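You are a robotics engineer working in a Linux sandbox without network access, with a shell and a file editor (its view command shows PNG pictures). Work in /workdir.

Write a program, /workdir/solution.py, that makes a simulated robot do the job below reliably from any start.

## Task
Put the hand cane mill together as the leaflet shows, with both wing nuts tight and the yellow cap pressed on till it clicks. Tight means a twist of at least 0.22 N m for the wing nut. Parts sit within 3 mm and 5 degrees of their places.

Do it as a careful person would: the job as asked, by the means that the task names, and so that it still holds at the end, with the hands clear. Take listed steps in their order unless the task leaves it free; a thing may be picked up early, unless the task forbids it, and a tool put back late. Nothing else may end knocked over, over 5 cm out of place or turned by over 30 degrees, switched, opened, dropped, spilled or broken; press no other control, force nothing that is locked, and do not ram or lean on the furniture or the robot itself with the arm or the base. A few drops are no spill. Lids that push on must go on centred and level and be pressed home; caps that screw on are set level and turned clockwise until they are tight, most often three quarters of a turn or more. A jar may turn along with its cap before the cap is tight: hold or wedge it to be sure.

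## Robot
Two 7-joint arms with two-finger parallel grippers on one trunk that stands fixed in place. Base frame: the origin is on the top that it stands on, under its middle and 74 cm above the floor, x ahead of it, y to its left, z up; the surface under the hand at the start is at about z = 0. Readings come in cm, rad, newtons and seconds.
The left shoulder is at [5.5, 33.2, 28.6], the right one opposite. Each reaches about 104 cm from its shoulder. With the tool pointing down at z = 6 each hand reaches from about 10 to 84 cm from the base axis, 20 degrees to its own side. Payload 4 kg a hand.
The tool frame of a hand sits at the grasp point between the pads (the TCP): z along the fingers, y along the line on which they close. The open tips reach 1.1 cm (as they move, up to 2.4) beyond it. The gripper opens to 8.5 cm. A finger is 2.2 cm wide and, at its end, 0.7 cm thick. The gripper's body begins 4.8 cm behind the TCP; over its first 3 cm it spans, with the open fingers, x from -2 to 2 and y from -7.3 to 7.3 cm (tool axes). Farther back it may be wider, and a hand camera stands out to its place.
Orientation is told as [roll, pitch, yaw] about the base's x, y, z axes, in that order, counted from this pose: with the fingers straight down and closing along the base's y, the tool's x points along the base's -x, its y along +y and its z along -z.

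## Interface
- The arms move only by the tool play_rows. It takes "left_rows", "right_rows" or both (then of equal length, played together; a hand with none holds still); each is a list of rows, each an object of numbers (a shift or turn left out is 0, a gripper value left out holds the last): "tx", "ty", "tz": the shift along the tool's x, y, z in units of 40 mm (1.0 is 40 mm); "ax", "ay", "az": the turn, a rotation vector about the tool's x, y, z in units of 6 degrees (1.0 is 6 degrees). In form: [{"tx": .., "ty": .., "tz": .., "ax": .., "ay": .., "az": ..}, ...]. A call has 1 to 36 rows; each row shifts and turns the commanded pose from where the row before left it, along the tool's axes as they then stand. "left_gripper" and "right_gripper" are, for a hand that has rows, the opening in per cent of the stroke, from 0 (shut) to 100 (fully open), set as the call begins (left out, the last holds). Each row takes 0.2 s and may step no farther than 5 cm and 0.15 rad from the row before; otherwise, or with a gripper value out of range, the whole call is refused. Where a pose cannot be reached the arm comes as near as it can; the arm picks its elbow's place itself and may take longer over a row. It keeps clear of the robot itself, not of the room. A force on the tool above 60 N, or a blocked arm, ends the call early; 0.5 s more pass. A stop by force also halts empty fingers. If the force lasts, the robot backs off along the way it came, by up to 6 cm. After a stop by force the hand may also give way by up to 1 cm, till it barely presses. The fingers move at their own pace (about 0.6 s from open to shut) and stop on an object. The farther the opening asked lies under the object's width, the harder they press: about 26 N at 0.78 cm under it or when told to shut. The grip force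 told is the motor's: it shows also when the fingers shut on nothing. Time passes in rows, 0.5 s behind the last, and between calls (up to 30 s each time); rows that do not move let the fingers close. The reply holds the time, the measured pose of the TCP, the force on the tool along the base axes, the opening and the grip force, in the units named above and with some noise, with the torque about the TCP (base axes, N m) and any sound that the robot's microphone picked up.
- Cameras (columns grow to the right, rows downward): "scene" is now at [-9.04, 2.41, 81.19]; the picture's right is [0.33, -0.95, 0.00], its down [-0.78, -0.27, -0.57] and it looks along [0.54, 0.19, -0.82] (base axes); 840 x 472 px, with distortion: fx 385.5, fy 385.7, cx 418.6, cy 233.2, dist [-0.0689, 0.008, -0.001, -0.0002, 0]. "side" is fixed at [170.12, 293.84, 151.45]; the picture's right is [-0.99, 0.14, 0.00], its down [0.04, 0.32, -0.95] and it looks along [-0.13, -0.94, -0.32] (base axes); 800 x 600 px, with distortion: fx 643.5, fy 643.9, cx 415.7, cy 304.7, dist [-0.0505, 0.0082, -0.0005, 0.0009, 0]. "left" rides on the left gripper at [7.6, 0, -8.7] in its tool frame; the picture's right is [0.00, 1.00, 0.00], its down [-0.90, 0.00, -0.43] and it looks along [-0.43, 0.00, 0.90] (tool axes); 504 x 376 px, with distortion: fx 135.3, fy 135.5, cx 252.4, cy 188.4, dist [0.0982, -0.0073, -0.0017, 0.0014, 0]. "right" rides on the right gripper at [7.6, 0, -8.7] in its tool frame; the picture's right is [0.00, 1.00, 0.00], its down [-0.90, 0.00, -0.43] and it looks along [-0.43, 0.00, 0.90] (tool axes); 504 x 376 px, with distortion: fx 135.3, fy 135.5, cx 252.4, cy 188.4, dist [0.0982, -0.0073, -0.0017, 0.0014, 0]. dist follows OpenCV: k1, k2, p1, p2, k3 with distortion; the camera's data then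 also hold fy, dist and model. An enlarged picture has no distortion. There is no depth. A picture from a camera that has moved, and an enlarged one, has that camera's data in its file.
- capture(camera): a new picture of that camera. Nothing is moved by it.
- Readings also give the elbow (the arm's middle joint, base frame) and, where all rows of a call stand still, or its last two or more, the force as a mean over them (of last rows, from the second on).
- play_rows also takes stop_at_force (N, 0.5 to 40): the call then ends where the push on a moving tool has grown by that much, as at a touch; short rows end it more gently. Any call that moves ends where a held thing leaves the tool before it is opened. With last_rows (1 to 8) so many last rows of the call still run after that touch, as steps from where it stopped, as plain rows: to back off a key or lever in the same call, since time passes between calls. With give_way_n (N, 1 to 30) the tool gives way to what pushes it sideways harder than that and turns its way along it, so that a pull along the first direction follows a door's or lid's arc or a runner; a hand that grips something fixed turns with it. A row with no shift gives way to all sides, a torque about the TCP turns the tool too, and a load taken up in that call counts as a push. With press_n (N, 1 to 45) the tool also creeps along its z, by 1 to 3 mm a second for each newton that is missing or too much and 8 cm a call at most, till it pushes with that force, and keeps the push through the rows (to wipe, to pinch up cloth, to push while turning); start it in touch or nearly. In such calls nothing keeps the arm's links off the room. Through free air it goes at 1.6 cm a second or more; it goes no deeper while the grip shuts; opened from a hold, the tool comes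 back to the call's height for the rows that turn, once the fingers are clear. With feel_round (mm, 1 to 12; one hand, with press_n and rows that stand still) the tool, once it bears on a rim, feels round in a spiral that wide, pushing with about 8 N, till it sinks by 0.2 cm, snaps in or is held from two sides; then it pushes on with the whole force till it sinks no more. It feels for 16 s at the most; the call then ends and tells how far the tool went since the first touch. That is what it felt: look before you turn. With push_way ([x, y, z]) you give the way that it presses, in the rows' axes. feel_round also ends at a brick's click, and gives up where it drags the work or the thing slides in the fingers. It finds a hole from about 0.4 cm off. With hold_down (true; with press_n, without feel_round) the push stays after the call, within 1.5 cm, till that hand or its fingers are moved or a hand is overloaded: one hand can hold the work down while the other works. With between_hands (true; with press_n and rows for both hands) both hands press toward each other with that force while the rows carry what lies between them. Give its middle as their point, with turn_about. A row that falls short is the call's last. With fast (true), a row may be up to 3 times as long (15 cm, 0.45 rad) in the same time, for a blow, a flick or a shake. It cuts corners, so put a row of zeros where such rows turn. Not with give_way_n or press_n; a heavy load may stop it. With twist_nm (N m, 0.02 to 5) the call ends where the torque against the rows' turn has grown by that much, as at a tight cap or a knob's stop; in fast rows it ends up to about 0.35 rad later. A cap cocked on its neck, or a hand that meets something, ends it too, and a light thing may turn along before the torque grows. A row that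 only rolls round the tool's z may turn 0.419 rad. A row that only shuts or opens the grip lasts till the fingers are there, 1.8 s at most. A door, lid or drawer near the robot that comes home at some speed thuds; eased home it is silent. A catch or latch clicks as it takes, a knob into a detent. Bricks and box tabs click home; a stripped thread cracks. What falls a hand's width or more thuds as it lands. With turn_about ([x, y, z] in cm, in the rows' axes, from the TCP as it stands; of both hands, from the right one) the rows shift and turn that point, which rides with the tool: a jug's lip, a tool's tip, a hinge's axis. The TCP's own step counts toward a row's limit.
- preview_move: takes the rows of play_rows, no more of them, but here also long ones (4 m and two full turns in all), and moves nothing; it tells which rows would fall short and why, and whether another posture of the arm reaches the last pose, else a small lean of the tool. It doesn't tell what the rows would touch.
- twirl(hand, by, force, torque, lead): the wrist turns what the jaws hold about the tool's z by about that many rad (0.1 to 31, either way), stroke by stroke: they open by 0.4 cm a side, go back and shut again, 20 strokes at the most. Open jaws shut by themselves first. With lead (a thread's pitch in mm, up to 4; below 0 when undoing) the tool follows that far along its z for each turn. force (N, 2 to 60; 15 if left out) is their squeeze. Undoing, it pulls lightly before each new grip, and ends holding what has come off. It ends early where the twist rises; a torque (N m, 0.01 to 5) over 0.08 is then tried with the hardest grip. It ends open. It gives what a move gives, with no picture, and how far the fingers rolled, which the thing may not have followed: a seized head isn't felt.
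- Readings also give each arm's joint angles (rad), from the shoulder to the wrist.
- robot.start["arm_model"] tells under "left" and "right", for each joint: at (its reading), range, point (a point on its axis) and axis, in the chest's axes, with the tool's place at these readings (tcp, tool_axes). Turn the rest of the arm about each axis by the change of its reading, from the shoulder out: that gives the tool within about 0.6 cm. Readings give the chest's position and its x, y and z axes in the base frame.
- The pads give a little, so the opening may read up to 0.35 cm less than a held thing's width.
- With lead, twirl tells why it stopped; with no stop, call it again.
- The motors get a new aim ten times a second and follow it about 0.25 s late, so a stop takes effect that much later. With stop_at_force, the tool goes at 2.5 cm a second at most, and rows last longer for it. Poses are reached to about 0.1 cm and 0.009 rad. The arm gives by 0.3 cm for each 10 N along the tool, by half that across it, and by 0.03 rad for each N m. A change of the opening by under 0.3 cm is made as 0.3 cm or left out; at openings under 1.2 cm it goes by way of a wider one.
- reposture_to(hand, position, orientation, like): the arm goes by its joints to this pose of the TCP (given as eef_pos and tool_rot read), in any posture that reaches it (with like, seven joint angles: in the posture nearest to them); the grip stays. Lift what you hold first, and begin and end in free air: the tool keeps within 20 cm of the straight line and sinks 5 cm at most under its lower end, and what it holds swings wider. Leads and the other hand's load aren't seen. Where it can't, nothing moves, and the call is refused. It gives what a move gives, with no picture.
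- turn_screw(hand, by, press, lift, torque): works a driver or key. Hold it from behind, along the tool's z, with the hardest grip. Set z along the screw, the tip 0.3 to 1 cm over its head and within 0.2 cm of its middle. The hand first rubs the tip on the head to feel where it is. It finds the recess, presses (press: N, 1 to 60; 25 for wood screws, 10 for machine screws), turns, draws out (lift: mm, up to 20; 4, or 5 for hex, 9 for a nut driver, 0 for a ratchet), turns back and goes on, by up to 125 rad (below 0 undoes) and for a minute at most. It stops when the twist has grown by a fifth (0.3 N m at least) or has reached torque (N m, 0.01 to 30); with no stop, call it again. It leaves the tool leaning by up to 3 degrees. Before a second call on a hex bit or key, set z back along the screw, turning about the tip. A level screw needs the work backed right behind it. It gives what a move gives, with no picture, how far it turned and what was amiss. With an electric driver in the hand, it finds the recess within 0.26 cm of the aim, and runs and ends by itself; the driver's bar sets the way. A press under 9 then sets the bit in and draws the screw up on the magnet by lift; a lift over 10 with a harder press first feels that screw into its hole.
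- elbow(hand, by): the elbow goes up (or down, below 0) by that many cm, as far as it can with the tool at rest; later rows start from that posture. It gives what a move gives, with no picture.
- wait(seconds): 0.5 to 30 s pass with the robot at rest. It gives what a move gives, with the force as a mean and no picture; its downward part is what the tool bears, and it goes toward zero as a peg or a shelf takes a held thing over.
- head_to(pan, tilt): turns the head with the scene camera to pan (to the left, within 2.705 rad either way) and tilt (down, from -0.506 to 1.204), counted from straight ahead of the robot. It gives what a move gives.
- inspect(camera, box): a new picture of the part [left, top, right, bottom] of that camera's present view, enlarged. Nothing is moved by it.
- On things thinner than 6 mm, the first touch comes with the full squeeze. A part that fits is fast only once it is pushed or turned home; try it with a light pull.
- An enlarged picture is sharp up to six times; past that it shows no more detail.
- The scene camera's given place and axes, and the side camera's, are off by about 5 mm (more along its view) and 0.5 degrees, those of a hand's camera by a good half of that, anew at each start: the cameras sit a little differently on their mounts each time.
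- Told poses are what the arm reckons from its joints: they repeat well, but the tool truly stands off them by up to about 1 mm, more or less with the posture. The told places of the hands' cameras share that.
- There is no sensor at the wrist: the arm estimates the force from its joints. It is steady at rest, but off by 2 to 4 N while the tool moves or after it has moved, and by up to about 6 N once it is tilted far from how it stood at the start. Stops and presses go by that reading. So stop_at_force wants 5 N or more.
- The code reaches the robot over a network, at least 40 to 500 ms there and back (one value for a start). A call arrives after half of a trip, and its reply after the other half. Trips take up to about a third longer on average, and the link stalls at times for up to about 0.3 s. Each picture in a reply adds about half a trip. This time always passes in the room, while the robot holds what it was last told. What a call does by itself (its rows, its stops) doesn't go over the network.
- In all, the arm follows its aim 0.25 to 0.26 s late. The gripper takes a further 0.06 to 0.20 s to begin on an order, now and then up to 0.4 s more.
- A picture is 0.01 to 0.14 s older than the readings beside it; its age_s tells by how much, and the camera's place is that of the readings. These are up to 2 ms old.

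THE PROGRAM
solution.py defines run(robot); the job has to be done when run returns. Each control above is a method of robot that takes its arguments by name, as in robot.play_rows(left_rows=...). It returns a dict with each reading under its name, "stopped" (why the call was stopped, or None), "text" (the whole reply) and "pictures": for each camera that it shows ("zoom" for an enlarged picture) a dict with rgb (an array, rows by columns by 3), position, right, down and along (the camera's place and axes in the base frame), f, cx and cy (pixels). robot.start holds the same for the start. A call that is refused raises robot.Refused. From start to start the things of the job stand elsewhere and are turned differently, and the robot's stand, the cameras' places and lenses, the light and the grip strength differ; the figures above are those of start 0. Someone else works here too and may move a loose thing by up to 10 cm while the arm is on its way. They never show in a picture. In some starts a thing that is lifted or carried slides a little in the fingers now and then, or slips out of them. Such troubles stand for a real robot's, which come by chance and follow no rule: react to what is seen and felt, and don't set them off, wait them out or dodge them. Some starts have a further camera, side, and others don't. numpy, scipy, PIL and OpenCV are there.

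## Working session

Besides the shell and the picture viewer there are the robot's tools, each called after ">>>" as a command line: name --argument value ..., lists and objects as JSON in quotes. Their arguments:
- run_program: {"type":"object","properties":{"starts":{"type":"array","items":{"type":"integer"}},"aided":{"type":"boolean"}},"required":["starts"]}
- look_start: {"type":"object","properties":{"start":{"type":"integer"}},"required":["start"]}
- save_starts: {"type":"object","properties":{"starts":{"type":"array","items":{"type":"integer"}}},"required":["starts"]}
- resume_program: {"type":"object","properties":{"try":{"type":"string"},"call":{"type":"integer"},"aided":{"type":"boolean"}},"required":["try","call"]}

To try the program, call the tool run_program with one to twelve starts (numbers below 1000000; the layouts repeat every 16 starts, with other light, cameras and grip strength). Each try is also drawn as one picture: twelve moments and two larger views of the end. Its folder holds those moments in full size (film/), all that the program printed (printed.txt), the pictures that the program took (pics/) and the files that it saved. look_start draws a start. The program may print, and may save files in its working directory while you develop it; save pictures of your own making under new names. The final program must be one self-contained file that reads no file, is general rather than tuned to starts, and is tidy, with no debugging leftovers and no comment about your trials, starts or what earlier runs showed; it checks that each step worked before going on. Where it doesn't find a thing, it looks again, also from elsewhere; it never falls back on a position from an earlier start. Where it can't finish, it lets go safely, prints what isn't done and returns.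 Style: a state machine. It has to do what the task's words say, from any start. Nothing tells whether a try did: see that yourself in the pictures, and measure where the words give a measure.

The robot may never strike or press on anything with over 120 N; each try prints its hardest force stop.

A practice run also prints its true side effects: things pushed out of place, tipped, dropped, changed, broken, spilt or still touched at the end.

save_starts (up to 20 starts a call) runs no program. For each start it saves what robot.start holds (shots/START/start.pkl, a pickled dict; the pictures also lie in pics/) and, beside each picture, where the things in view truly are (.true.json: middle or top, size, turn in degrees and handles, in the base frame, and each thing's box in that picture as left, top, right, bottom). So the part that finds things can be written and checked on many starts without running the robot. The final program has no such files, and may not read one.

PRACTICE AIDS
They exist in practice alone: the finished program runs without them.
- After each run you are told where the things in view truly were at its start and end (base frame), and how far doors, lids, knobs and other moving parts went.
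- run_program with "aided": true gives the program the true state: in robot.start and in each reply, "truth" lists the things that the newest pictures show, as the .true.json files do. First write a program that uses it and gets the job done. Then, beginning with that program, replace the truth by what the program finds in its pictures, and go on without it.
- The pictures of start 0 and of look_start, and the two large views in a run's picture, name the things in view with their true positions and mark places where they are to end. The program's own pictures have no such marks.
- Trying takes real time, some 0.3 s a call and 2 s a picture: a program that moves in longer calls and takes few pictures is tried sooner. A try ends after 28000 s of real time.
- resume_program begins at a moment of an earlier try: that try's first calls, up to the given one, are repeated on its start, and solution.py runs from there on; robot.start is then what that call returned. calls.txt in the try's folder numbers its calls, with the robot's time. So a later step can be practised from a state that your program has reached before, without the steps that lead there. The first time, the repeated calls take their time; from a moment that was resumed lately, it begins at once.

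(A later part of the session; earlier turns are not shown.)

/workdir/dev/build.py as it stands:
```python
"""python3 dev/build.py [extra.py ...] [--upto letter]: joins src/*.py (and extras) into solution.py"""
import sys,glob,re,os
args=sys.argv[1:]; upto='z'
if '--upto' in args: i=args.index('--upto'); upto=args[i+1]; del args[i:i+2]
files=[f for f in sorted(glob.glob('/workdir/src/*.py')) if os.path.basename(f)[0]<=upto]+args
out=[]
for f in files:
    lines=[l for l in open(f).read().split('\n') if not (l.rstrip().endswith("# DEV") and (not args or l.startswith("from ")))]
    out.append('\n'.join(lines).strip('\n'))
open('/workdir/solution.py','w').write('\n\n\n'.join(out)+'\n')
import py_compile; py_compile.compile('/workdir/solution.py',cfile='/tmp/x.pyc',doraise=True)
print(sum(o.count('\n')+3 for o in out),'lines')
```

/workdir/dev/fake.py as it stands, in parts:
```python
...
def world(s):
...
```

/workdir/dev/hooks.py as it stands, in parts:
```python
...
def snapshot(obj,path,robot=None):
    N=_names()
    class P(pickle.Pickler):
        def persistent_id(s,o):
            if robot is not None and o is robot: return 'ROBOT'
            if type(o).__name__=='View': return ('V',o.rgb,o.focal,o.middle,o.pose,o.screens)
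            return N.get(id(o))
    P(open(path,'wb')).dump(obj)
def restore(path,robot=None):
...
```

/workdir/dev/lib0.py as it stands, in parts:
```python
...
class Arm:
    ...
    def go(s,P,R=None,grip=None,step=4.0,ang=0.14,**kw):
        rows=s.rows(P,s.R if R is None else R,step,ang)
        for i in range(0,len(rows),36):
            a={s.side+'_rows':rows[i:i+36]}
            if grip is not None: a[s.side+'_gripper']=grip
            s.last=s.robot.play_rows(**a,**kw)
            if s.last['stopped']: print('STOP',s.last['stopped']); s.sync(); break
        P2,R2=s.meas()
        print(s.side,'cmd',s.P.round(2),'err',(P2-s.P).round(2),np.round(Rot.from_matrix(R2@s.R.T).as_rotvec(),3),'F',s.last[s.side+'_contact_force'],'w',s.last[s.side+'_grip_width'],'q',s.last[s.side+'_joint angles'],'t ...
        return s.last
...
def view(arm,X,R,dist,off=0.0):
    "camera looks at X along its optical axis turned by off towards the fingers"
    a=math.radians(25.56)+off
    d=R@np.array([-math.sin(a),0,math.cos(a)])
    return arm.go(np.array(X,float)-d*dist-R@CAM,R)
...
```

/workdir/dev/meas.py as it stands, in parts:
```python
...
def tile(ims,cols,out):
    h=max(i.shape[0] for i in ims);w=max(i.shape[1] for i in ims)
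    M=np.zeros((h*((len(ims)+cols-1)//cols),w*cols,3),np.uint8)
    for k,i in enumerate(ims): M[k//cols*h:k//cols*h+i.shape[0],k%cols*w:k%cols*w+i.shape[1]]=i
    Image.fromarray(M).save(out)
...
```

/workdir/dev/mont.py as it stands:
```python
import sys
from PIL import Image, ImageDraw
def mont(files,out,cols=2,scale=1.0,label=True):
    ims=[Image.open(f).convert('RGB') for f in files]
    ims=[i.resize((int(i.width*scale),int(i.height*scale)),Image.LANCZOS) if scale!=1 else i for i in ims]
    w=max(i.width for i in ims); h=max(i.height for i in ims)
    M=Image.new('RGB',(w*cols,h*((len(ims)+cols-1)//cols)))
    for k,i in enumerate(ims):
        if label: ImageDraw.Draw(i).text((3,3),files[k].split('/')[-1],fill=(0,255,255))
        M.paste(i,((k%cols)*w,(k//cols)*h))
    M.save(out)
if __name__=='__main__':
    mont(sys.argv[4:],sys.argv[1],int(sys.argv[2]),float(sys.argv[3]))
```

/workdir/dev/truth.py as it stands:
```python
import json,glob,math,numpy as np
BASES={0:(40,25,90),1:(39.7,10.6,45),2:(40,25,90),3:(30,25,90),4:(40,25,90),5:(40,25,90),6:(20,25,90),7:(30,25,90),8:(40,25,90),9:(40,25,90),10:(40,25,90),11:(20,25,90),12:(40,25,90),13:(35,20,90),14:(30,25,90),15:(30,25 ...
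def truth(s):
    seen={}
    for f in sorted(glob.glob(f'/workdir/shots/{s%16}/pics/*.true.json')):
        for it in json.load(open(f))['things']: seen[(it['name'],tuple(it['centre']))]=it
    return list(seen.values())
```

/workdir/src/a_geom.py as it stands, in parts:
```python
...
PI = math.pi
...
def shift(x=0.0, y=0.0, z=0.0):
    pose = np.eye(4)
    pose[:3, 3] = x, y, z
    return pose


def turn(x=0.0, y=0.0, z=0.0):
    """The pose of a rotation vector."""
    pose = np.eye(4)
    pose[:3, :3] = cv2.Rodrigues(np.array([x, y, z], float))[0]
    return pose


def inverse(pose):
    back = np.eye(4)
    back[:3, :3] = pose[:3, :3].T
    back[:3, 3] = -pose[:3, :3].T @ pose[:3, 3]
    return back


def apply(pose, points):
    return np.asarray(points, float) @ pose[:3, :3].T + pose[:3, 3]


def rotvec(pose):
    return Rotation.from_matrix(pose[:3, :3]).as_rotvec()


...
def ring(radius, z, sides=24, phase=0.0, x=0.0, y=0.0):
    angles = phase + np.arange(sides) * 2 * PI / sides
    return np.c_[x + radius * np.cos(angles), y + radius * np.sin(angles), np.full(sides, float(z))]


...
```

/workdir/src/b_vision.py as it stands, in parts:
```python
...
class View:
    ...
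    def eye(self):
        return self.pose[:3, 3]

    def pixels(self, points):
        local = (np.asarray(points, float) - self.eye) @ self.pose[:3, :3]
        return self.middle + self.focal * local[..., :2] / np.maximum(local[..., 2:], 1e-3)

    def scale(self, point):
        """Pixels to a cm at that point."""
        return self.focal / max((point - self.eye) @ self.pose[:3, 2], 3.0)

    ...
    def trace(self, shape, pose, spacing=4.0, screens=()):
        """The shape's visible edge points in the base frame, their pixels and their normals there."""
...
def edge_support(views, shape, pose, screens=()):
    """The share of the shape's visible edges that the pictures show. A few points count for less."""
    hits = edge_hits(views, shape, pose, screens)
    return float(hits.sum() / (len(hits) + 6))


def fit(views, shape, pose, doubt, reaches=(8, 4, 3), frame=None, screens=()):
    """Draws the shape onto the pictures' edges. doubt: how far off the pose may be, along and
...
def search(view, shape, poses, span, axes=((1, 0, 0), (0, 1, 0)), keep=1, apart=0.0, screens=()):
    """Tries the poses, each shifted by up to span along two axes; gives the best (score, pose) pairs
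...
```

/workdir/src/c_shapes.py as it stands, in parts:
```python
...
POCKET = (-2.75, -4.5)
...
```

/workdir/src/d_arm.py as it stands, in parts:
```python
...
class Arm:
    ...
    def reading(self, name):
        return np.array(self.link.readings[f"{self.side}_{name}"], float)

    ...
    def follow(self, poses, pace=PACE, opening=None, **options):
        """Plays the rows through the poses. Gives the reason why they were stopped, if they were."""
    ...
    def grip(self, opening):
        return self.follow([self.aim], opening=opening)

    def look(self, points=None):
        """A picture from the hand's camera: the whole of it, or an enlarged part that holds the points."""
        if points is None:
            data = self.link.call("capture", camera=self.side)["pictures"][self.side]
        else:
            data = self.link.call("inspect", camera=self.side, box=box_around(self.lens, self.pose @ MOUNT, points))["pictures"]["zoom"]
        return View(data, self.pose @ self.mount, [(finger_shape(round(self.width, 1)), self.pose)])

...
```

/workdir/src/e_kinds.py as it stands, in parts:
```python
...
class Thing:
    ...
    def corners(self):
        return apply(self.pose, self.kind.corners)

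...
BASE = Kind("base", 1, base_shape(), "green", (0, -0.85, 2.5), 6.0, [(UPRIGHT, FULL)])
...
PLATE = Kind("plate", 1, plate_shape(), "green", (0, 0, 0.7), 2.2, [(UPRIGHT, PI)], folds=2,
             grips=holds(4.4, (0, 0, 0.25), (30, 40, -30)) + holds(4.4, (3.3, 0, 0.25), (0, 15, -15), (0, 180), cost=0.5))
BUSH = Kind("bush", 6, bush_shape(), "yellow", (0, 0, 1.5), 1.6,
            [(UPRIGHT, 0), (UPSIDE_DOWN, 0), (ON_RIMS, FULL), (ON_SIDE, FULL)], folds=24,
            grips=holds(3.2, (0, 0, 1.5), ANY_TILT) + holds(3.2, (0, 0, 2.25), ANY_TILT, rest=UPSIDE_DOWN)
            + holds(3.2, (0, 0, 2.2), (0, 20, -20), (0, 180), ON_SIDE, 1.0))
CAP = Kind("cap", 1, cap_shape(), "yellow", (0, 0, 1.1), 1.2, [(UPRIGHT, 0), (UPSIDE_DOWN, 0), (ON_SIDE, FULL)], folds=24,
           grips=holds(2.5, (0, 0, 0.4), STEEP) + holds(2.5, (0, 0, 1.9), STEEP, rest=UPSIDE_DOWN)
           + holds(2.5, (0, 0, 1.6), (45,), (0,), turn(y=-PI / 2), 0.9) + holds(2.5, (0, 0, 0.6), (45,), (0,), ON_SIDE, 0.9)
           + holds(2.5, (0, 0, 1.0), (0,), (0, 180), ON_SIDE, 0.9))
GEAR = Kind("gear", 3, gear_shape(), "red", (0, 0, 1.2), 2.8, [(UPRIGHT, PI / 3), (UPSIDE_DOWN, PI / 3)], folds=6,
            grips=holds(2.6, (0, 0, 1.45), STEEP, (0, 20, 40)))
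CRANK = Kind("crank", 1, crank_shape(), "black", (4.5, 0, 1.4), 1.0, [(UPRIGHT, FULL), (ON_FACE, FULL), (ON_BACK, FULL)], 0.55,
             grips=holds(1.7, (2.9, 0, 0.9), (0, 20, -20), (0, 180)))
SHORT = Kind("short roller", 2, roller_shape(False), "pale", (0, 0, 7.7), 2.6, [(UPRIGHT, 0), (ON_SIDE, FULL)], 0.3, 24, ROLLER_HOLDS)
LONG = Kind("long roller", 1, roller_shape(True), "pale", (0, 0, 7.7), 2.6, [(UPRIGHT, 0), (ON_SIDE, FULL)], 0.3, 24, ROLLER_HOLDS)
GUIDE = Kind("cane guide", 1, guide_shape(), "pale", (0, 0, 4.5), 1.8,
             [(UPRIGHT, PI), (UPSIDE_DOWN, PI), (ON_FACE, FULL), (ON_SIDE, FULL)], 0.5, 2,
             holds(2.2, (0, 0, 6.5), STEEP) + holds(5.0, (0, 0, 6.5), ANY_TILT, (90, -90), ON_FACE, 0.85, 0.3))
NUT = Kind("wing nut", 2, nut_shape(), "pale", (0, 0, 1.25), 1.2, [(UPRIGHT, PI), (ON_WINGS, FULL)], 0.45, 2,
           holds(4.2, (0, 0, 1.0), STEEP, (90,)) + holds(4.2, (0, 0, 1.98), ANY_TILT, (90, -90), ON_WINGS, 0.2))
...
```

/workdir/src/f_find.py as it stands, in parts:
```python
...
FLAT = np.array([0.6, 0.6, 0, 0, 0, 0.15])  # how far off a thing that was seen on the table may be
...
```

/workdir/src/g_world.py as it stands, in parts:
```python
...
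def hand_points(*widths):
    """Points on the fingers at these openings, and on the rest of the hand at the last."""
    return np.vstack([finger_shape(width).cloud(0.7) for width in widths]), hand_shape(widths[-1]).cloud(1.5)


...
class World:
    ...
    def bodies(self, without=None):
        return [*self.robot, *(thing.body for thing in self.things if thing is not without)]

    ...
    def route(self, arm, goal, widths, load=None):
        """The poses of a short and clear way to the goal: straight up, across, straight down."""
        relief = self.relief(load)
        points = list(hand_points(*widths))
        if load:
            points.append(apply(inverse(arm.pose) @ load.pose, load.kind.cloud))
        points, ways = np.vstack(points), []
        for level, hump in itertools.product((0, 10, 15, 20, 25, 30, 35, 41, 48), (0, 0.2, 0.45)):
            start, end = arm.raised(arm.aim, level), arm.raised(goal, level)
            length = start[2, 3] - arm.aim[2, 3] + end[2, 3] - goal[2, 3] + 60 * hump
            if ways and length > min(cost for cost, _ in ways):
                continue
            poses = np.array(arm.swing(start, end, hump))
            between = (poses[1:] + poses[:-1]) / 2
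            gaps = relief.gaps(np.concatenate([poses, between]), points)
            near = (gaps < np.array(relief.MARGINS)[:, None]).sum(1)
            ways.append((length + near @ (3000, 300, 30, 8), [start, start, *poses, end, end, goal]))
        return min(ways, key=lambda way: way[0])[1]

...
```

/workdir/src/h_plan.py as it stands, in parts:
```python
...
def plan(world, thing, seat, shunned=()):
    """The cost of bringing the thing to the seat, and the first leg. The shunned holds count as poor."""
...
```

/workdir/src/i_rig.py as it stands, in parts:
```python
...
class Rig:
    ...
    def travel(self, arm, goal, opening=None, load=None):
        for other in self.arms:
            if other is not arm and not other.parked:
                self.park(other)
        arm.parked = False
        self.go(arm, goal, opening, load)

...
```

>>> run_program --starts '[2]'

```text
start 2: the program ran to its end; ended at 119 s after 42 calls; force stops 0; side effects: none; picture: runs/011_start2/film.png
truly, at the start (base frame, cm): flanged bush middle [43.4, 4.9, 1.3], turned -1.0 degrees; flanged bush middle [59.6, -23.6, 1.3], turned 90.0 degrees; flanged bush middle [47.0, -13.2, 1.3], turned -23.0 degrees; flanged bush middle [31.0, 23.9, 1.3], turned 165.0 degrees; flanged bush middle [49.9, 6.8, 1.3], turned -32.0 degrees; flanged bush middle [36.5, -25.5, 1.3], turned 127.0 degrees; short-shaft roller middle [20.2, 5.2, 7.7], turned 170.0 degrees; gear middle [32.9, 46.6, 1.2], turned 70.0 degrees; long-shaft roller middle [51.7, -21.8, 9.4], turned -81.0 degrees; gear middle [42.2, 49.8, 1.2], turned -49.0 degrees; short-shaft roller middle [54.9, -12.8, 7.7], turned 96.0 degrees; gear middle [56.5, 32.4, 1.2], turned -57.0 degrees; bearing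 plate middle [57.1, 9.1, 0.7], turned -94.0 degrees; crank middle [56.1, 61.8, 3.9], turned 30.0 degrees; cane guide middle [22.1, 25.1, 4.5], turned 47.0 degrees; wing nut middle [50.0, 53.2, 0.7], turned 113.0 degrees
truly, at the end (base frame, cm): flanged bush middle [43.4, 4.9, 1.3], turned -1.0 degrees; flanged bush middle [59.6, -23.6, 1.3], turned 90.0 degrees; flanged bush middle [47.0, -13.2, 1.3], turned -23.0 degrees; flanged bush middle [31.0, 23.9, 1.3], turned 165.0 degrees; flanged bush middle [49.9, 6.8, 1.3], turned -32.0 degrees; flanged bush middle [36.5, -25.5, 1.3], turned 127.0 degrees; short-shaft roller middle [20.2, 5.2, 7.7], turned 170.0 degrees; gear middle [32.9, 46.6, 1.2], turned 70.0 degrees; long-shaft roller middle [51.7, -21.8, 9.4], turned -81.0 degrees; gear middle [42.2, 49.8, 1.2], turned -49.0 degrees; short-shaft roller middle [54.9, -12.8, 7.7], turned 96.0 degrees; gear middle [56.5, 32.4, 1.2], turned -57.0 degrees; bearing plate middle [57.1, 9.1, 0.7], turned -94.0 degrees; crank middle [56.1, 61.8, 3.9], turned 30.0 degrees; cane guide middle [22.1, 25.1, 4.5], turned 47.0 degrees; wing nut middle [50.0, 53.2, 0.7], turned 113.0 degrees
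base 0.8
cpu 39 views 17 found 19 cal [0.9, 0.94]
calls 42
```

```bash
cd /workdir && sed -i 's/\[start, start, \*poses, end, end, goal\]/[start, start, *poses, end, end, goal, goal, goal]/' src/g_world.py && cat > src/j_seats.py <<'E'
from i_rig import *  # DEV


class Seat:
    def __init__(self, kind, x, y, z, rise=6, sweep=(0.0,), upright=1.5, yaws=(0,)):
        self.kind, self.at, self.rise, self.sweep, self.upright, self.yaws = kind, shift(x, y, z), rise, sweep, upright, yaws

    def poses(self, world):
        return [world.base.pose @ self.at @ turn(z=yaw) for yaw in self.yaws]


SEATS = [Seat(BUSH, x, 0, 3.3) for x in (0, -5.5, 5.5)] + [Seat(GUIDE, *POCKET, 2.6), Seat(LONG, 0, 0, 3.6), Seat(SHORT, -5.5, 0, 3.6), Seat(SHORT, 5.5, 0, 3.6), Seat(PLATE, 0, 0, 14.2, 11)]
SEATS += [Seat(BUSH, x, 0, 14.3, 10) for x in (0, -5.5, 5.5)] + [Seat(NUT, x, 0, 15.6, 5, -np.arange(7) * PI / 6, 1000, np.arange(6) * PI / 6) for x in (-12.5, 12.5)]
SEATS += [Seat(GEAR, x, 0, 16.8, 8, (-.55, 0, .55)) for x in (0, -5.5, 5.5)] + [Seat(CRANK, 0, 0, 19.2, 5, (-.55, 0, .55)), Seat(CAP, 0, 0, 21.35, upright=1000)]
E
cat > dev/x1.py <<'E'
def draw(view,items,name,scale=2):
    im=cv2.resize(view.rgb,None,fx=scale,fy=scale,interpolation=cv2.INTER_CUBIC).copy()
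    for shape,pose in items:
        _,px,_=view.trace(shape,pose,5.0,[o for o in items if o[0] is not shape])
        for u,v in (px+0.5)*scale-0.5: cv2.circle(im,(int(round(u)),int(round(v))),1,(255,0,255),-1)
    cv2.imwrite(name+'.png',im[...,::-1])
def around(p,r): return [p+r*w for w in (*np.eye(3),*-np.eye(3))]
def F(a): return a.reading('contact_force')
def delta(a,b): return np.r_[(b[:3,3]-a[:3,3]),rotvec(b@inverse(a))*100].round(2)
def pick(rig,thing,leg,tag):
    arm=leg.arm; W=rig.world
    tool=thing.pose@leg.grasp
    low=apply(tool,hand_points(leg.hold.width,leg.hold.opening)[0])[:,2].min()
    rise=thing.corners[:,2].max()+1.5-low
    rig.travel(arm,shift(z=rise)@tool,leg.hold.opening)
    v=arm.look(np.vstack([thing.corners+d for d in around(np.zeros(3),1.)])); scr=W.bodies(thing)
    p0=thing.pose; doubt=FLAT*(1,1,1,1,1,thing.kind.rests[thing.rest][1]>0)
    p=search(v,thing.kind.shape,[p0],1.0,screens=scr)[0][1]
    thing.pose=fit([v],thing.kind.shape,p,doubt,(10,6,4),shift(*thing.middle),scr)
    print(tag,arm.side,'hover',delta(p0,thing.pose),'sup',round(edge_support([v],*thing.body,scr),2)); draw(v,[thing.body],tag+'_a')
    tool=thing.pose@leg.grasp
    r=arm.follow([shift(z=rise)@tool,tool,tool],stop_at_force=8); f0=F(arm)
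    r2=arm.grip(0)
    print('  down',r,r2,'off',delta(tool,arm.pose),'w',arm.width,'F',f0,F(arm))
    grasp=inverse(thing.pose)@arm.pose; up=shift(z=3)@tool
    r=arm.follow([up,up,up],pace=1.5); print('  up',r,'F',F(arm),'T',arm.reading('torque'),'w',arm.width)
    thing.pose=arm.pose@inverse(grasp)
    return inhand(rig,arm,thing,grasp,tag+'_b')[0]
def inhand(rig,arm,thing,grasp,tag,more=()):
    p0=arm.pose@inverse(grasp); thing.pose=p0
    v=arm.look(np.vstack([thing.corners+d for d in around(np.zeros(3),.4)]+list(more))); fr=arm.pose@shift(z=1.2)
    thing.pose=fit([v],thing.kind.shape,p0,np.array([.25,.05,.25,.01,.06,.02]),(14,8,5,3),fr)
    d=inverse(fr)@thing.pose@inverse(p0)@fr
    print('  inhand',delta(np.eye(4),d),'sup',round(edge_support([v],*thing.body),2)); draw(v,[thing.body],tag)
    return inverse(thing.pose)@arm.pose,v
def level(end,grasp0,grasp,kind):
    """end pose, turned about z so the tool keeps its planned yaw"""
    if len(kind.alike)<24: return end
    return end@turn(z=rotvec(grasp0@inverse(grasp))[2])
def seat1(rig,thing,leg,grasp,seat,tag,depth):
    arm=leg.arm; W=rig.world; end=level(leg.end,leg.grasp,grasp,thing.kind)
    rig.travel(arm,shift(z=depth+2)@end@grasp,load=thing)
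    grasp,v=inhand(rig,arm,thing,grasp,tag+'_c',[apply(end,ring(4,depth,8))])
    scr=[b for b in W.bodies(W.base)]
    b=fit([v],BASE.shape,W.base.pose,np.array([.3,.3,.05,0,0,.003]),(12,8,4,3),shift(*end[:3,3]),scr)
    end2=b@inverse(W.base.pose)@end
    print('  base',delta(end,end2),'sup',round(edge_support([v],BASE.shape,b,scr),2)); draw(v,[thing.body,(BASE.shape,b)],tag+'_c')
    goal=end2@grasp; h=shift(z=depth+.5)@goal
    arm.follow([h,h,h],pace=1.5); print('  at',delta(h,arm.pose),F(arm))
    r=arm.follow([shift(z=-.6)@goal],pace=.4,stop_at_force=10)
    print('  in',r,delta(goal,arm.pose),F(arm),rig.link.readings.get('sound'),'call',rig.link.n)
    return goal,grasp,end2
def release(rig,arm,thing,leg,grasp,end,tag):
    W=rig.world; thing.pose=arm.pose@inverse(grasp)
    arm.grip(leg.hold.opening); low=apply(arm.pose,hand_points(leg.hold.width,leg.hold.opening)[0])[:,2].min()
    up=shift(z=thing.corners[:,2].max()+1.5-low)@arm.aim; arm.follow([up,up,up],pace=2)
    v=arm.look(np.vstack([thing.corners+d for d in around(np.zeros(3),1.5)])); scr=W.bodies(thing)
    thing.pose=fit([v],thing.kind.shape,thing.pose,np.array([.2,.2,.3,.02,.02,.02]),(12,8,4,3),None,scr)
    print('  left',delta(end,thing.pose),'sup',round(edge_support([v],*thing.body,scr),2)); draw(v,[thing.body],tag+'_d')
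def best(rig,seat):
    W=rig.world
    return min(((*plan(W,t,seat),t) for t in W.loose if t.kind is seat.kind),key=lambda r:r[0])
E
cat > dev/e3.py <<'E'
def run(robot):
    rig=restore('/workdir/runs/011_start2/rig.pkl',robot); W=rig.world
    for i,depth in((0,1.3),(1,1.3),(2,1.3),(3,2.0)):
        seat=SEATS[i]; c,leg,thing=best(rig,seat); tag=f's{i}'
        grasp=pick(rig,thing,leg,tag)
        goal,grasp,end=seat1(rig,thing,leg,grasp,seat,tag,depth)
        if i==0: print(rig.link.readings['text'])
        release(rig,leg.arm,thing,leg,grasp,end,tag)
        W.loose.remove(thing); W.seated.append(thing)
        snapshot(rig,f'rig{i}.pkl',robot); print('calls',rig.link.n)
E
python3 dev/build.py dev/hooks.py dev/x1.py dev/e3.py
```

```text
1306 lines
```

>>> resume_program --try "011_start2" --call 42

```text
start 2: the program ran to its end; ended at 241 s after 57 calls; force stops 0; side effects: none; picture: runs/012_start2/film.png
truly, at the start (base frame, cm): flanged bush middle [43.4, 4.9, 1.3], turned -1.0 degrees; flanged bush middle [59.6, -23.6, 1.3], turned 90.0 degrees; flanged bush middle [47.0, -13.2, 1.3], turned -23.0 degrees; flanged bush middle [31.0, 23.9, 1.3], turned 165.0 degrees; flanged bush middle [49.9, 6.8, 1.3], turned -32.0 degrees; flanged bush middle [36.5, -25.5, 1.3], turned 127.0 degrees; short-shaft roller middle [20.2, 5.2, 7.7], turned 170.0 degrees; gear middle [32.9, 46.6, 1.2], turned 70.0 degrees; long-shaft roller middle [51.7, -21.8, 9.4], turned -81.0 degrees; gear middle [42.2, 49.8, 1.2], turned -49.0 degrees; short-shaft roller middle [54.9, -12.8, 7.7], turned 96.0 degrees; gear middle [56.5, 32.4, 1.2], turned -57.0 degrees; bearing plate middle [57.1, 9.1, 0.7], turned -94.0 degrees; crank middle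 [56.1, 61.8, 3.9], turned 30.0 degrees; cane guide middle [22.1, 25.1, 4.5], turned 47.0 degrees; wing nut middle [50.0, 53.2, 0.7], turned 113.0 degrees
truly, at the end (base frame, cm): flanged bush middle [39.9, 19.4, 4.6], turned 172.0 degrees; flanged bush middle [47.0, -13.2, 1.3], turned -23.0 degrees; flanged bush middle [31.0, 23.9, 1.3], turned 165.0 degrees; flanged bush middle [40.0, 25.0, 4.6], turned -38.0 degrees; flanged bush middle [40.0, 30.5, 4.6], turned 13.0 degrees; short-shaft roller middle [20.2, 5.2, 7.7], turned 170.0 degrees; gear middle [32.9, 46.6, 1.2], turned 70.0 degrees; long-shaft roller middle [51.7, -21.8, 9.4], turned -81.0 degrees; gear middle [42.2, 49.8, 1.2], turned -49.0 degrees; short-shaft roller middle [54.9, -12.8, 7.7], turned 96.0 degrees; gear middle [56.5, 32.4, 1.2], turned -57.0 degrees; bearing plate middle [57.1, 9.1, 0.7], turned -94.0 degrees; crank middle [56.1, 61.8, 3.9], turned 30.0 degrees; cane guide middle [44.5, 21.4, 8.3], turned 90.0 degrees; wing nut middle [50.0, 53.2, 0.7], turned 113.0 degrees; wing nut middle [33.9, 59.7, 0.7], turned 76.0 degrees
0.0], [0.0, 0.0, 1.0]]
head pan, tilt: [0.164, 1.023]
stopped in row 7 (right hand): the force on the tool changed by as much as was asked; the commanded pose now lies on the row's line, as far along as the tool got
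  left [ 0.1  -0.11  0.11 -0.51 -0.33 -0.1 ] sup 0.91
calls 56
s1 left hover [-0.03  0.03 -0.    0.   -0.    0.  ] sup 0.86
  down None None off [-0.13 -0.11  0.16 -0.39 -0.17 -0.26] w 3.17 F [ 0.8 -0.1  0.2] [ 0.8 -0.2  0.3]
  up None F [ 1.2 -1.2 -0.8] T [ 0.07 -0.01  0.01] w 3.17
  inhand [-0.02  0.03  0.04 -0.14 -0.76 -0.33] sup 0.83
  inhand [ 0.01 -0.01 -0.01 -0.16  0.31 -0.15] sup 0.86
  base [-0.1  -0.05 -0.06  0.   -0.    0.31] sup 0.88
  at [-0.06 -0.08  0.1  -0.19 -0.26 -0.01] [ 0.1 -1.  -1.7]
  in stopped in row 7 (left hand): the force on the tool changed by as much as was asked; the commanded pose now lies on the row's line, as far along as the tool got [-0.07 -0.04  0.06 -0.19 -0.26  0.09] [-0.9 -0.7 -0.7] None call 68
  left [-0.   -0.01  0.14 -0.09  0.01 -0.92] sup 0.91
calls 71
s2 left hover [-0.06 -0.07  0.   -0.    0.   -0.  ] sup 0.9
  down None None off [-0.13 -0.01  0.1   0.04  0.09 -0.46] w 3.12 F [-0.4 -0.2 -0.2] [-0.6 -0.2  0. ]
  up None F [-1.1 -1.  -1.5] T [ 0.03 -0.13  0.  ] w 3.12
  inhand [-0.02 -0.12  0.01  0.19 -0.68 -0.14] sup 0.85
  inhand [ 0.02 -0.   -0.02 -0.01  0.44 -0.22] sup 0.89
  base [-0.13  0.01 -0.04 -0.   -0.   -0.1 ] sup 0.86
  at [ 0.01 -0.02 -0.07 -0.24 -0.12 -0.66] [ 0.7 -0.1 -1.5]
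  in stopped in row 6 (left hand): the force on the tool changed by as much as was asked; the commanded pose now lies on the row's line, as far along as the tool got [ 0.05 -0.01  0.03 -0.24 -0.12 -0.66] [-0.3 -0.3 -0.3] None call 81
  left [ 0.12 -0.07  0.12 -0.1   0.03 -0.76] sup 0.97
calls 84
s3 right hover [ 0.01 -0.04 -0.    0.    0.    0.28] sup 0.89
  down None None off [0.05 0.04 0.21 0.28 0.01 0.07] w 2.16 F [0.9 0.5 0.7] [0.9 0.4 1.1]
  up None F [ 0.4 -1.5 -2.8] T [ 0.29 -0.01 -0.19] w 2.16
  inhand [-0.1   0.03  0.08  0.34  1.16 -0.04] sup 0.84
  inhand [ 0.02 -0.   -0.02  0.08  0.06  0.15] sup 0.79
  base [ 0.06 -0.07  0.   -0.    0.    0.12] sup 0.84
  at [-0.03  0.06  0.27  0.82 -0.08  0.33] [-0.6 -0.6  1.6]
  in stopped in row 6 (right hand): the force on the tool changed by as much as was asked; the commanded pose now lies on the row's line, as far along as the tool got [ 0.03  0.08  1.94  0.82 -0.08  0.53] [-0.4 -0.7  1.7] None call 96
  left [ 0.06  0.19  2.07  2.52  0.48 -0.26] sup 0.51
calls 99
```

```bash
cd /workdir/runs/012_start2 && head -12 printed.txt | cut -c1-250; sed -n 1,16p calls.txt; python3 ../../dev/mont.py /tmp/a.png 3 0.5 s0_a.png s0_c.png s0_d.png s3_a.png s3_c.png s3_d.png
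```

```text
s0 right hover [0.   0.03 0.   0.   0.   0.  ] sup 0.88
  down None None off [ 0.05 -0.13 -0.02 -0.07 -0.27 -0.27] w 3.04 F [-0.8 -1.3  1.5] [-0.8 -1.4  1.6]
  up None F [-1.  -1.1 -2.4] T [ 0.14 -0.16 -0.08] w 3.04
  inhand [ 0.    0.01 -0.02 -0.32 -0.55  0.16] sup 0.9
  inhand [ 0.02 -0.   -0.03 -0.03  0.2   0.06] sup 0.91
  base [ 0.    0.08 -0.01 -0.   -0.    0.11] sup 0.93
  at [ 0.05 -0.09 -0.   -0.32 -0.13 -0.05] [-1.  -0.7 -0.5]
  in stopped in row 7 (right hand): the force on the tool changed by as much as was asked; the commanded pose now lies on the row's line, as far along as the tool got [ 0.08 -0.09  0.1  -0.46 -0.1  -0.05] [ 0.1 -1.3  1.3] None call 53
clock: 144.7
left_eef_pos: [22.17, 58.29, 45.93]
left_tool_rot: [0.002, -0.002, -2.143]
left_contact_force: [-0.6, -0.6, -0.4]
1 5.5 s play_rows
2 13.5 s play_rows
3 13.7 s capture
4 17.1 s play_rows
5 17.3 s inspect
6 17.6 s inspect
7 20.4 s play_rows
8 20.6 s inspect
9 24.0 s play_rows
10 24.1 s inspect
11 27.3 s play_rows
12 27.5 s inspect
13 27.8 s capture
14 31.0 s play_rows
15 31.2 s inspect
16 34.3 s play_rows
```

View /tmp/a.png

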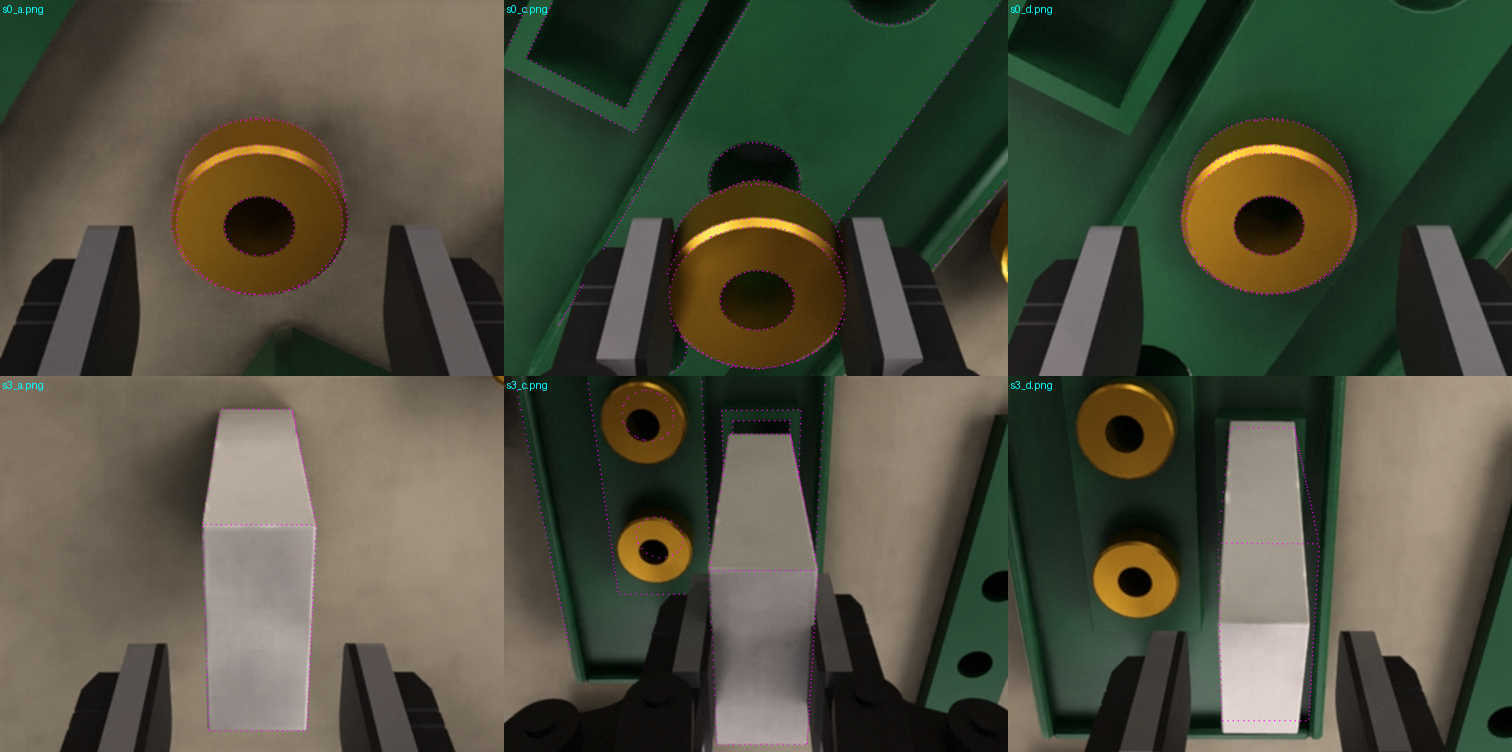

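```bash
cd /workdir && sed -i 's/holds(2.2, (0, 0, 6.5), STEEP)/holds(2.2, (0, 0, 3.7), (0, 20, -20)) + holds(2.2, (0, 0, 6.5), STEEP, cost=0.5)/' src/e_kinds.py && python3 - <<'E'
p='dev/x1.py'; s=open(p).read()
a=s.index("    goal=end2@grasp;"); b=s.index("def release")
s=s[:a]+'''    goal=end2@grasp
    insert(rig,arm,shift(*miss)@goal,depth)
    return goal,grasp,end2
def creep(arm,target,**kw):
    a=arm.aim@inverse(arm.pose)@target
    return arm.follow([a],**kw)
def insert(rig,arm,goal,depth,until=-.6):
    for h in(1.0,.35):
        p=shift(z=depth+h)@goal; creep(arm,p,pace=.6); print('  at',h,delta(p,arm.pose),F(arm))
    r=creep(arm,shift(z=until)@goal,pace=.4,stop_at_force=10)
    print('  in',r and r[:20],delta(goal,arm.pose),F(arm),'call',rig.link.n)
    if r and (arm.pose-goal)[2,3]>.6: feel(rig,arm,goal)
def feel(rig,arm,goal,n=12,w=3):
    t=rig.link.readings['clock']
    r=arm.follow([arm.aim]*2,press_n=n,feel_round=w,push_way=(-arm.aim[2,:3]).tolist())
    print('  feel',round(rig.link.readings['clock']-t,1),tail(rig),delta(goal,arm.pose),F(arm),'call',rig.link.n)
def tail(rig): return rig.link.readings['text'].split('head pan')[1].split('\\n',1)[1:]
'''+s[b:]
s=s.replace("def seat1(rig,thing,leg,grasp,seat,tag,depth):","def seat1(rig,thing,leg,grasp,seat,tag,depth,miss=(0,0,0)):")
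open(p,'w').write(s)
E
cat > dev/e3.py <<'E'
def run(robot):
    rig=restore('/workdir/runs/012_start2/rig2.pkl',robot); W=rig.world
    for i,depth,miss in((3,2.0,(.15,.1,0)),(4,2.2,(0,0,0)),(5,2.2,(.2,0,0)),(6,2.2,(0,0,0))):
        seat=SEATS[i]; c,leg,thing=best(rig,seat); tag=f's{i}'
        grasp=pick(rig,thing,leg,tag)
        goal,grasp,end=seat1(rig,thing,leg,grasp,seat,tag,depth,miss)
        release(rig,leg.arm,thing,leg,grasp,end,tag)
        W.loose.remove(thing); W.seated.append(thing)
        snapshot(rig,f'rig{i}.pkl',robot); print('calls',rig.link.n)
E
python3 dev/build.py dev/hooks.py dev/x1.py dev/e3.py; tail -2 runs/012_start2/calls.txt
```

```text
1317 lines
98 240.6 s play_rows
99 240.8 s inspect
```

>>> resume_program --try "012_start2" --call 84

```text
start 2: the program crashed; ended at 328 s after 47 calls; force stops 0; side effects: trapiche roller1 is still touched; picture: runs/013_start2/film.png
truly, at the start (base frame, cm): flanged bush middle [43.4, 4.9, 1.3], turned -1.0 degrees; flanged bush middle [59.6, -23.6, 1.3], turned 90.0 degrees; flanged bush middle [47.0, -13.2, 1.3], turned -23.0 degrees; flanged bush middle [31.0, 23.9, 1.3], turned 165.0 degrees; flanged bush middle [49.9, 6.8, 1.3], turned -32.0 degrees; flanged bush middle [36.5, -25.5, 1.3], turned 127.0 degrees; short-shaft roller middle [20.2, 5.2, 7.7], turned 170.0 degrees; gear middle [32.9, 46.6, 1.2], turned 70.0 degrees; long-shaft roller middle [51.7, -21.8, 9.4], turned -81.0 degrees; gear middle [42.2, 49.8, 1.2], turned -49.0 degrees; short-shaft roller middle [54.9, -12.8, 7.7], turned 96.0 degrees; gear middle [56.5, 32.4, 1.2], turned -57.0 degrees; bearing plate middle [57.1, 9.1, 0.7], turned -94.0 degrees; crank middle [56.1, 61.8, 3.9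], turned 30.0 degrees; cane guide middle [22.1, 25.1, 4.5], turned 47.0 degrees; wing nut middle [50.0, 53.2, 0.7], turned 113.0 degrees
truly, at the end (base frame, cm): flanged bush middle [40.0, 19.4, 4.6], turned 158.0 degrees; flanged bush middle [59.6, -23.6, 1.3], turned 90.0 degrees; flanged bush middle [47.0, -13.2, 1.3], turned -23.0 degrees; flanged bush middle [31.0, 23.9, 1.3], turned 165.0 degrees; flanged bush middle [40.0, 25.0, 4.6], turned -38.0 degrees; flanged bush middle [40.0, 30.5, 4.6], turned 13.0 degrees; short-shaft roller middle [4.7, 21.8, 2.6], turned -27.0 degrees; gear middle [32.9, 46.6, 1.2], turned 70.0 degrees; long-shaft roller middle [40.0, 25.0, 13.2], turned -30.0 degrees; gear middle [42.2, 49.8, 1.2], turned -49.0 degrees; short-shaft roller middle [54.9, -12.8, 7.7], turned 96.0 degrees; gear middle [56.5, 32.4, 1.2], turned -57.0 degrees; bearing plate middle [57.1, 9.1, 0.7], turned -94.0 degrees; crank middle [56.1, 61.8, 3.9], turned 30.0 degrees; cane guide middle [44.5, 22.3, 7.7], turned 90.0 degrees; wing nut middle [50.0, 53.2, 0.7], turned 113.0 degrees
e is now the measured one'] [-0.24 -0.14  0.59  0.63 -1.26 -0.57] [ 0.1 -1.3  1. ] call 98
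  left [-0.02  0.06  0.58  0.7  -0.01 -0.54] sup 0.97
calls 101
s4 right hover [ 0.08 -0.12  0.   -0.   -0.   -0.  ] sup 0.49
  down None None off [-0.06 -0.03  0.02  0.29 -0.03  0.24] w 1.12 F [0.1 0.2 1.5] [0.3 0.  1.8]
  up None F [ 0.2 -0.8 -7. ] T [ 0.09  0.1  -0.09] w 1.12
  inhand [-0.13 -0.05  0.17 -0.36  0.09 -0.2 ] sup 0.67
  inhand [-0.17  0.    0.22  0.24  0.63  1.15] sup 0.51
  base [ 0.1  -0.01 -0.02  0.    0.    0.01] sup 0.93
  at 1.0 [-0.02  0.07 -0.04  0.16  0.56  0.23] [ 0.4 -0.9 -3.4]
  at 0.35 [ 0.11 -0.01  0.11  0.43 -0.48  0.16] [-0.2 -2.6 -3.9]
  in None [ 0.01 -0.09 -0.16  0.04 -0.61  0.19] [ 1.5 -1.4  4. ] call 112
  left [ 0.08 -0.04 -0.51  0.93  0.18  0.9 ] sup 0.62
calls 115
s5 right hover [ 0.16  0.03 -0.    0.    0.    0.  ] sup 0.46
  down None None off [ 0.   -0.   -0.06  0.19  0.07 -0.16] w 0.99 F [1.  0.  1.5] [1.  0.2 1.7]
  up None F [ 0.6  0.2 -5.2] T [-0.06  0.06  0.  ] w 0.99
  inhand [-0.25  0.01  0.52 -0.38  1.19  0.52] sup 0.63
  inhand [-0.1  -0.    0.09  0.    1.74  0.78] sup 0.63
  base [-0.01  0.47  0.15  0.    0.   -0.03] sup 0.86
  at 1.0 [ 0.03 -0.09 -0.02 -0.31 -0.12 -0.13] [-0.5 -2.4 -2.8]
  at 0.35 [-0.08  0.09  0.06  0.31  0.65 -0.16] [ 0.  -1.9 -1.9]
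  in stopped in row 7 (ri [-0.    0.11  1.48  0.76 -0.4  -0.13] [-1.2 -1.2 -0.8] call 126
  feel 17.3 [] [-0.22  0.13  1.42 -0.49 -0.8  -1.31] [ 1.2 -4.2  3.7] call 127
  left [-0.41  0.24  1.41 -0.47  2.29 -1.74] sup 0.23
calls 130
Traceback (most recent call last):
  File "solution.py", line 1311, in run
    grasp=pick(rig,thing,leg,tag)
  File "solution.py", line 1245, in pick
    rig.travel(arm,shift(z=rise)@tool,leg.hold.opening)
    ~~~~~~~~~~^^^^^^^^^^^^^^^^^^^^^^^^^^^^^^^^^^^^^^^^^
  File "solution.py", line 1092, in travel
    self.park(other)
    ~~~~~~~~~^^^^^^^
  File "solution.py", line 1097, in park
    self.go(arm, arm.over(1.0 if arm.sign > 0 else -0.8, 30, 46), LOOKING_WIDTH)
    ~~~~~~~^^^^^^^^^^^^^^^^^^^^^^^^^^^^^^^^^^^^^^^^^^^^^^^^^^^^^^^^^^^^^^^^^^^^^
  File "solution.py", line 1104, in go
    raise Setback(f"the {arm.side} arm was stopped on its way ({stopped})")
<run_path>.Setback: the right arm was stopped on its way (fell short)
```

```bash
cd /workdir/runs/013_start2 && head -9 printed.txt | cut -c1-600; python3 ../../dev/mont.py /tmp/a.png 4 0.4 s4_a.png s4_b.png s4_c.png s4_d.png s5_a.png s5_b.png s5_c.png s5_d.png; tail -5 calls.txt
```

```text
s3 right hover [ 0.02 -0.01 -0.    0.    0.    0.38] sup 0.87
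  down None None off [ 0.    0.09  0.24  0.64 -0.05 -0.24] w 2.21 F [-1.4 -0.6  1.4] [-1.3 -0.7  1.8]
  up None F [ 0.5 -1.7 -1.7] T [ 0.2   0.02 -0.08] w 2.21
  inhand [-0.09 -0.07  0.01 -0.34  0.99  0.67] sup 0.95
  inhand [ 0.01  0.01  0.01 -0.12 -0.05 -0.36] sup 0.96
  base [ 0.06 -0.05  0.01  0.    0.    0.32] sup 0.83
  at 1.0 [ 0.07 -0.03 -0.   -0.07 -0.16 -0.17] [-0.3  0.   0. ]
  at 0.35 [-0.04 -0.01  0.05  0.13 -0.36 -0.07] [ 0.4 -0.3  0.8]
  in stopped in row 5 (ri [-0.04  0.01  1.98  0.03 -0.16 -0.07] [-0.3 -0.7  1.2] call 97
127 316.1 s play_rows
128 318.2 s play_rows
129 319.7 s play_rows
130 319.8 s inspect
131 327.6 s play_rows
```

View /tmp/a.png

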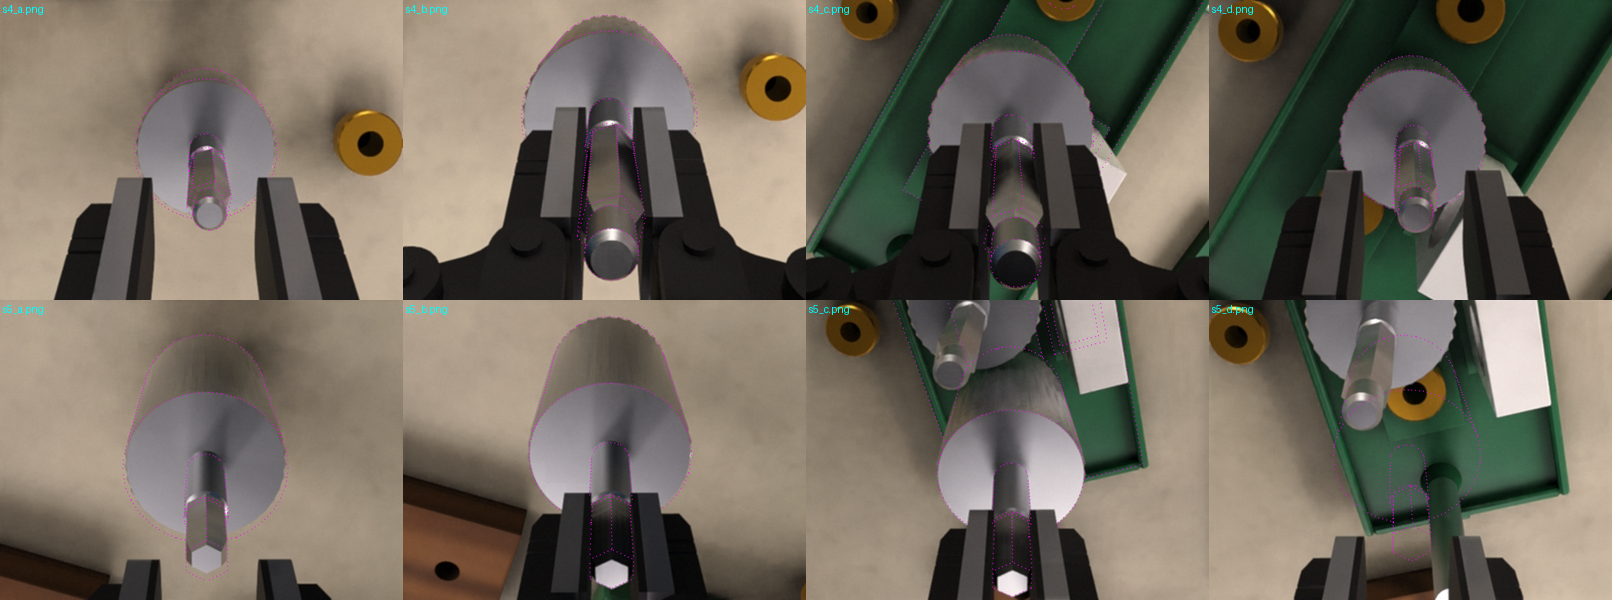

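```bash
cd /workdir && sed -n 10p runs/013_start2/printed.txt | cut -c1-700; cat > dev/env.py <<'E'
import sys; sys.path[:0]=['/workdir/src','/workdir/dev']
import glob as _g
for _f in sorted(_g.glob('/workdir/src/*.py'))+['/workdir/dev/hooks.py']:
    exec(compile(''.join(l if not l.startswith('from ') or 'scipy' in l else '\n' for l in open(_f)),_f,'exec'))
from meas import draw,tile,bundle
from truth import truth
E
cat > dev/m6.py <<'E'
exec(open('/workdir/dev/env.py').read())
things,wide,views,pool=restore('/workdir/runs/011_start2/views.pkl')
ims=[]
for t in things:
    if t.kind in(LONG,SHORT):
        v=min(views[10:],key=lambda v:np.linalg.norm(v.pixels(t.middle)-v.size/2))
        im=draw(v,[t.body],3); px=v.pixels(t.corners)*3; lo=np.maximum(px.min(0)-25,0).astype(int); hi=(px.max(0)+25).astype(int)
        ims.append(im[lo[1]:hi[1],lo[0]:hi[0]]); print(t.kind.name,t.pose[:3,3],t.score,v.eye,v.scale(t.middle))
tile(ims,3,'/tmp/a.png')
E
python3 dev/m6.py; sed -n 40,61p dev/meas.py
```

```text
  feel 6.3 ['stopped in row 2 (right hand): it sank and bears again, or is held from two sides; the commanded pose is now the measured one'] [-0.24 -0.14  0.59  0.63 -1.26 -0.57] [ 0.1 -1.3  1. ] call 98
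long roller [ 51.685 -21.743  -0.   ] 0.6438127424069515 [59.995  3.344 47.166] 17.224599953402226
short roller [20.21   5.189 -0.   ] 0.5911913045161786 [36.989 26.645 47.057] 14.328146550413543
short roller [ 54.898 -12.766  -0.   ] 0.5739776035608296 [51.603 13.607 47.123] 13.428267670020745
        ch,N=settle(S,O,W,np.geomspace(reach/2,max(0.7,reach/6),12),1/sig**2)
        x+=ch
    r=O-(S@ch)[:,None]; k=(W*np.exp(-r**2/2)).argmax(1); rr=r[np.arange(len(k)),k]; ok=(np.abs(rr)<1.5)&(W[np.arange(len(k)),k]>0.3)
    if verbose: print('support',ok.mean().round(3),'rms',np.sqrt((rr[ok]**2).mean()).round(3),[round(float(c.mean()),2) for c in np.split(ok,np.cumsum(cnt)[:-1]) if len(c)])
    return x,np.sqrt(np.diag(np.linalg.inv(N)))
def toolpose(z):
    T=np.eye(4);T[:3,:3]=z['R'];T[:3,3]=z['P'];return T
MOUNT=np.eye(4);MOUNT[:3,:3]=Rotation.from_matrix(np.array([[0,1,0],[-0.9028,0,-0.43],[-0.43,0,0.9028]]).T).as_matrix();MOUNT[:3,3]=7.62,0,-8.65

def settle(slopes, offsets, strengths, spreads, stiffness):
    """The small change of parameters that draws the edge points onto the picture's edges."""
    change = np.zeros(slopes.shape[1])
    for spread in spreads:
        pull = strengths * np.exp(-0.5 * ((offsets - (slopes @ change)[:, None]) / spread) ** 2)
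        total = pull.sum(1)
        weights = total / (total + 0.15)
        aims = (pull * offsets).sum(1) / (total + 1e-9)
        normal = slopes.T @ (slopes * weights[:, None]) + np.diag(stiffness * spread ** 2)
        change = np.linalg.solve(normal, slopes.T @ (weights * aims))
    return change, normal
```

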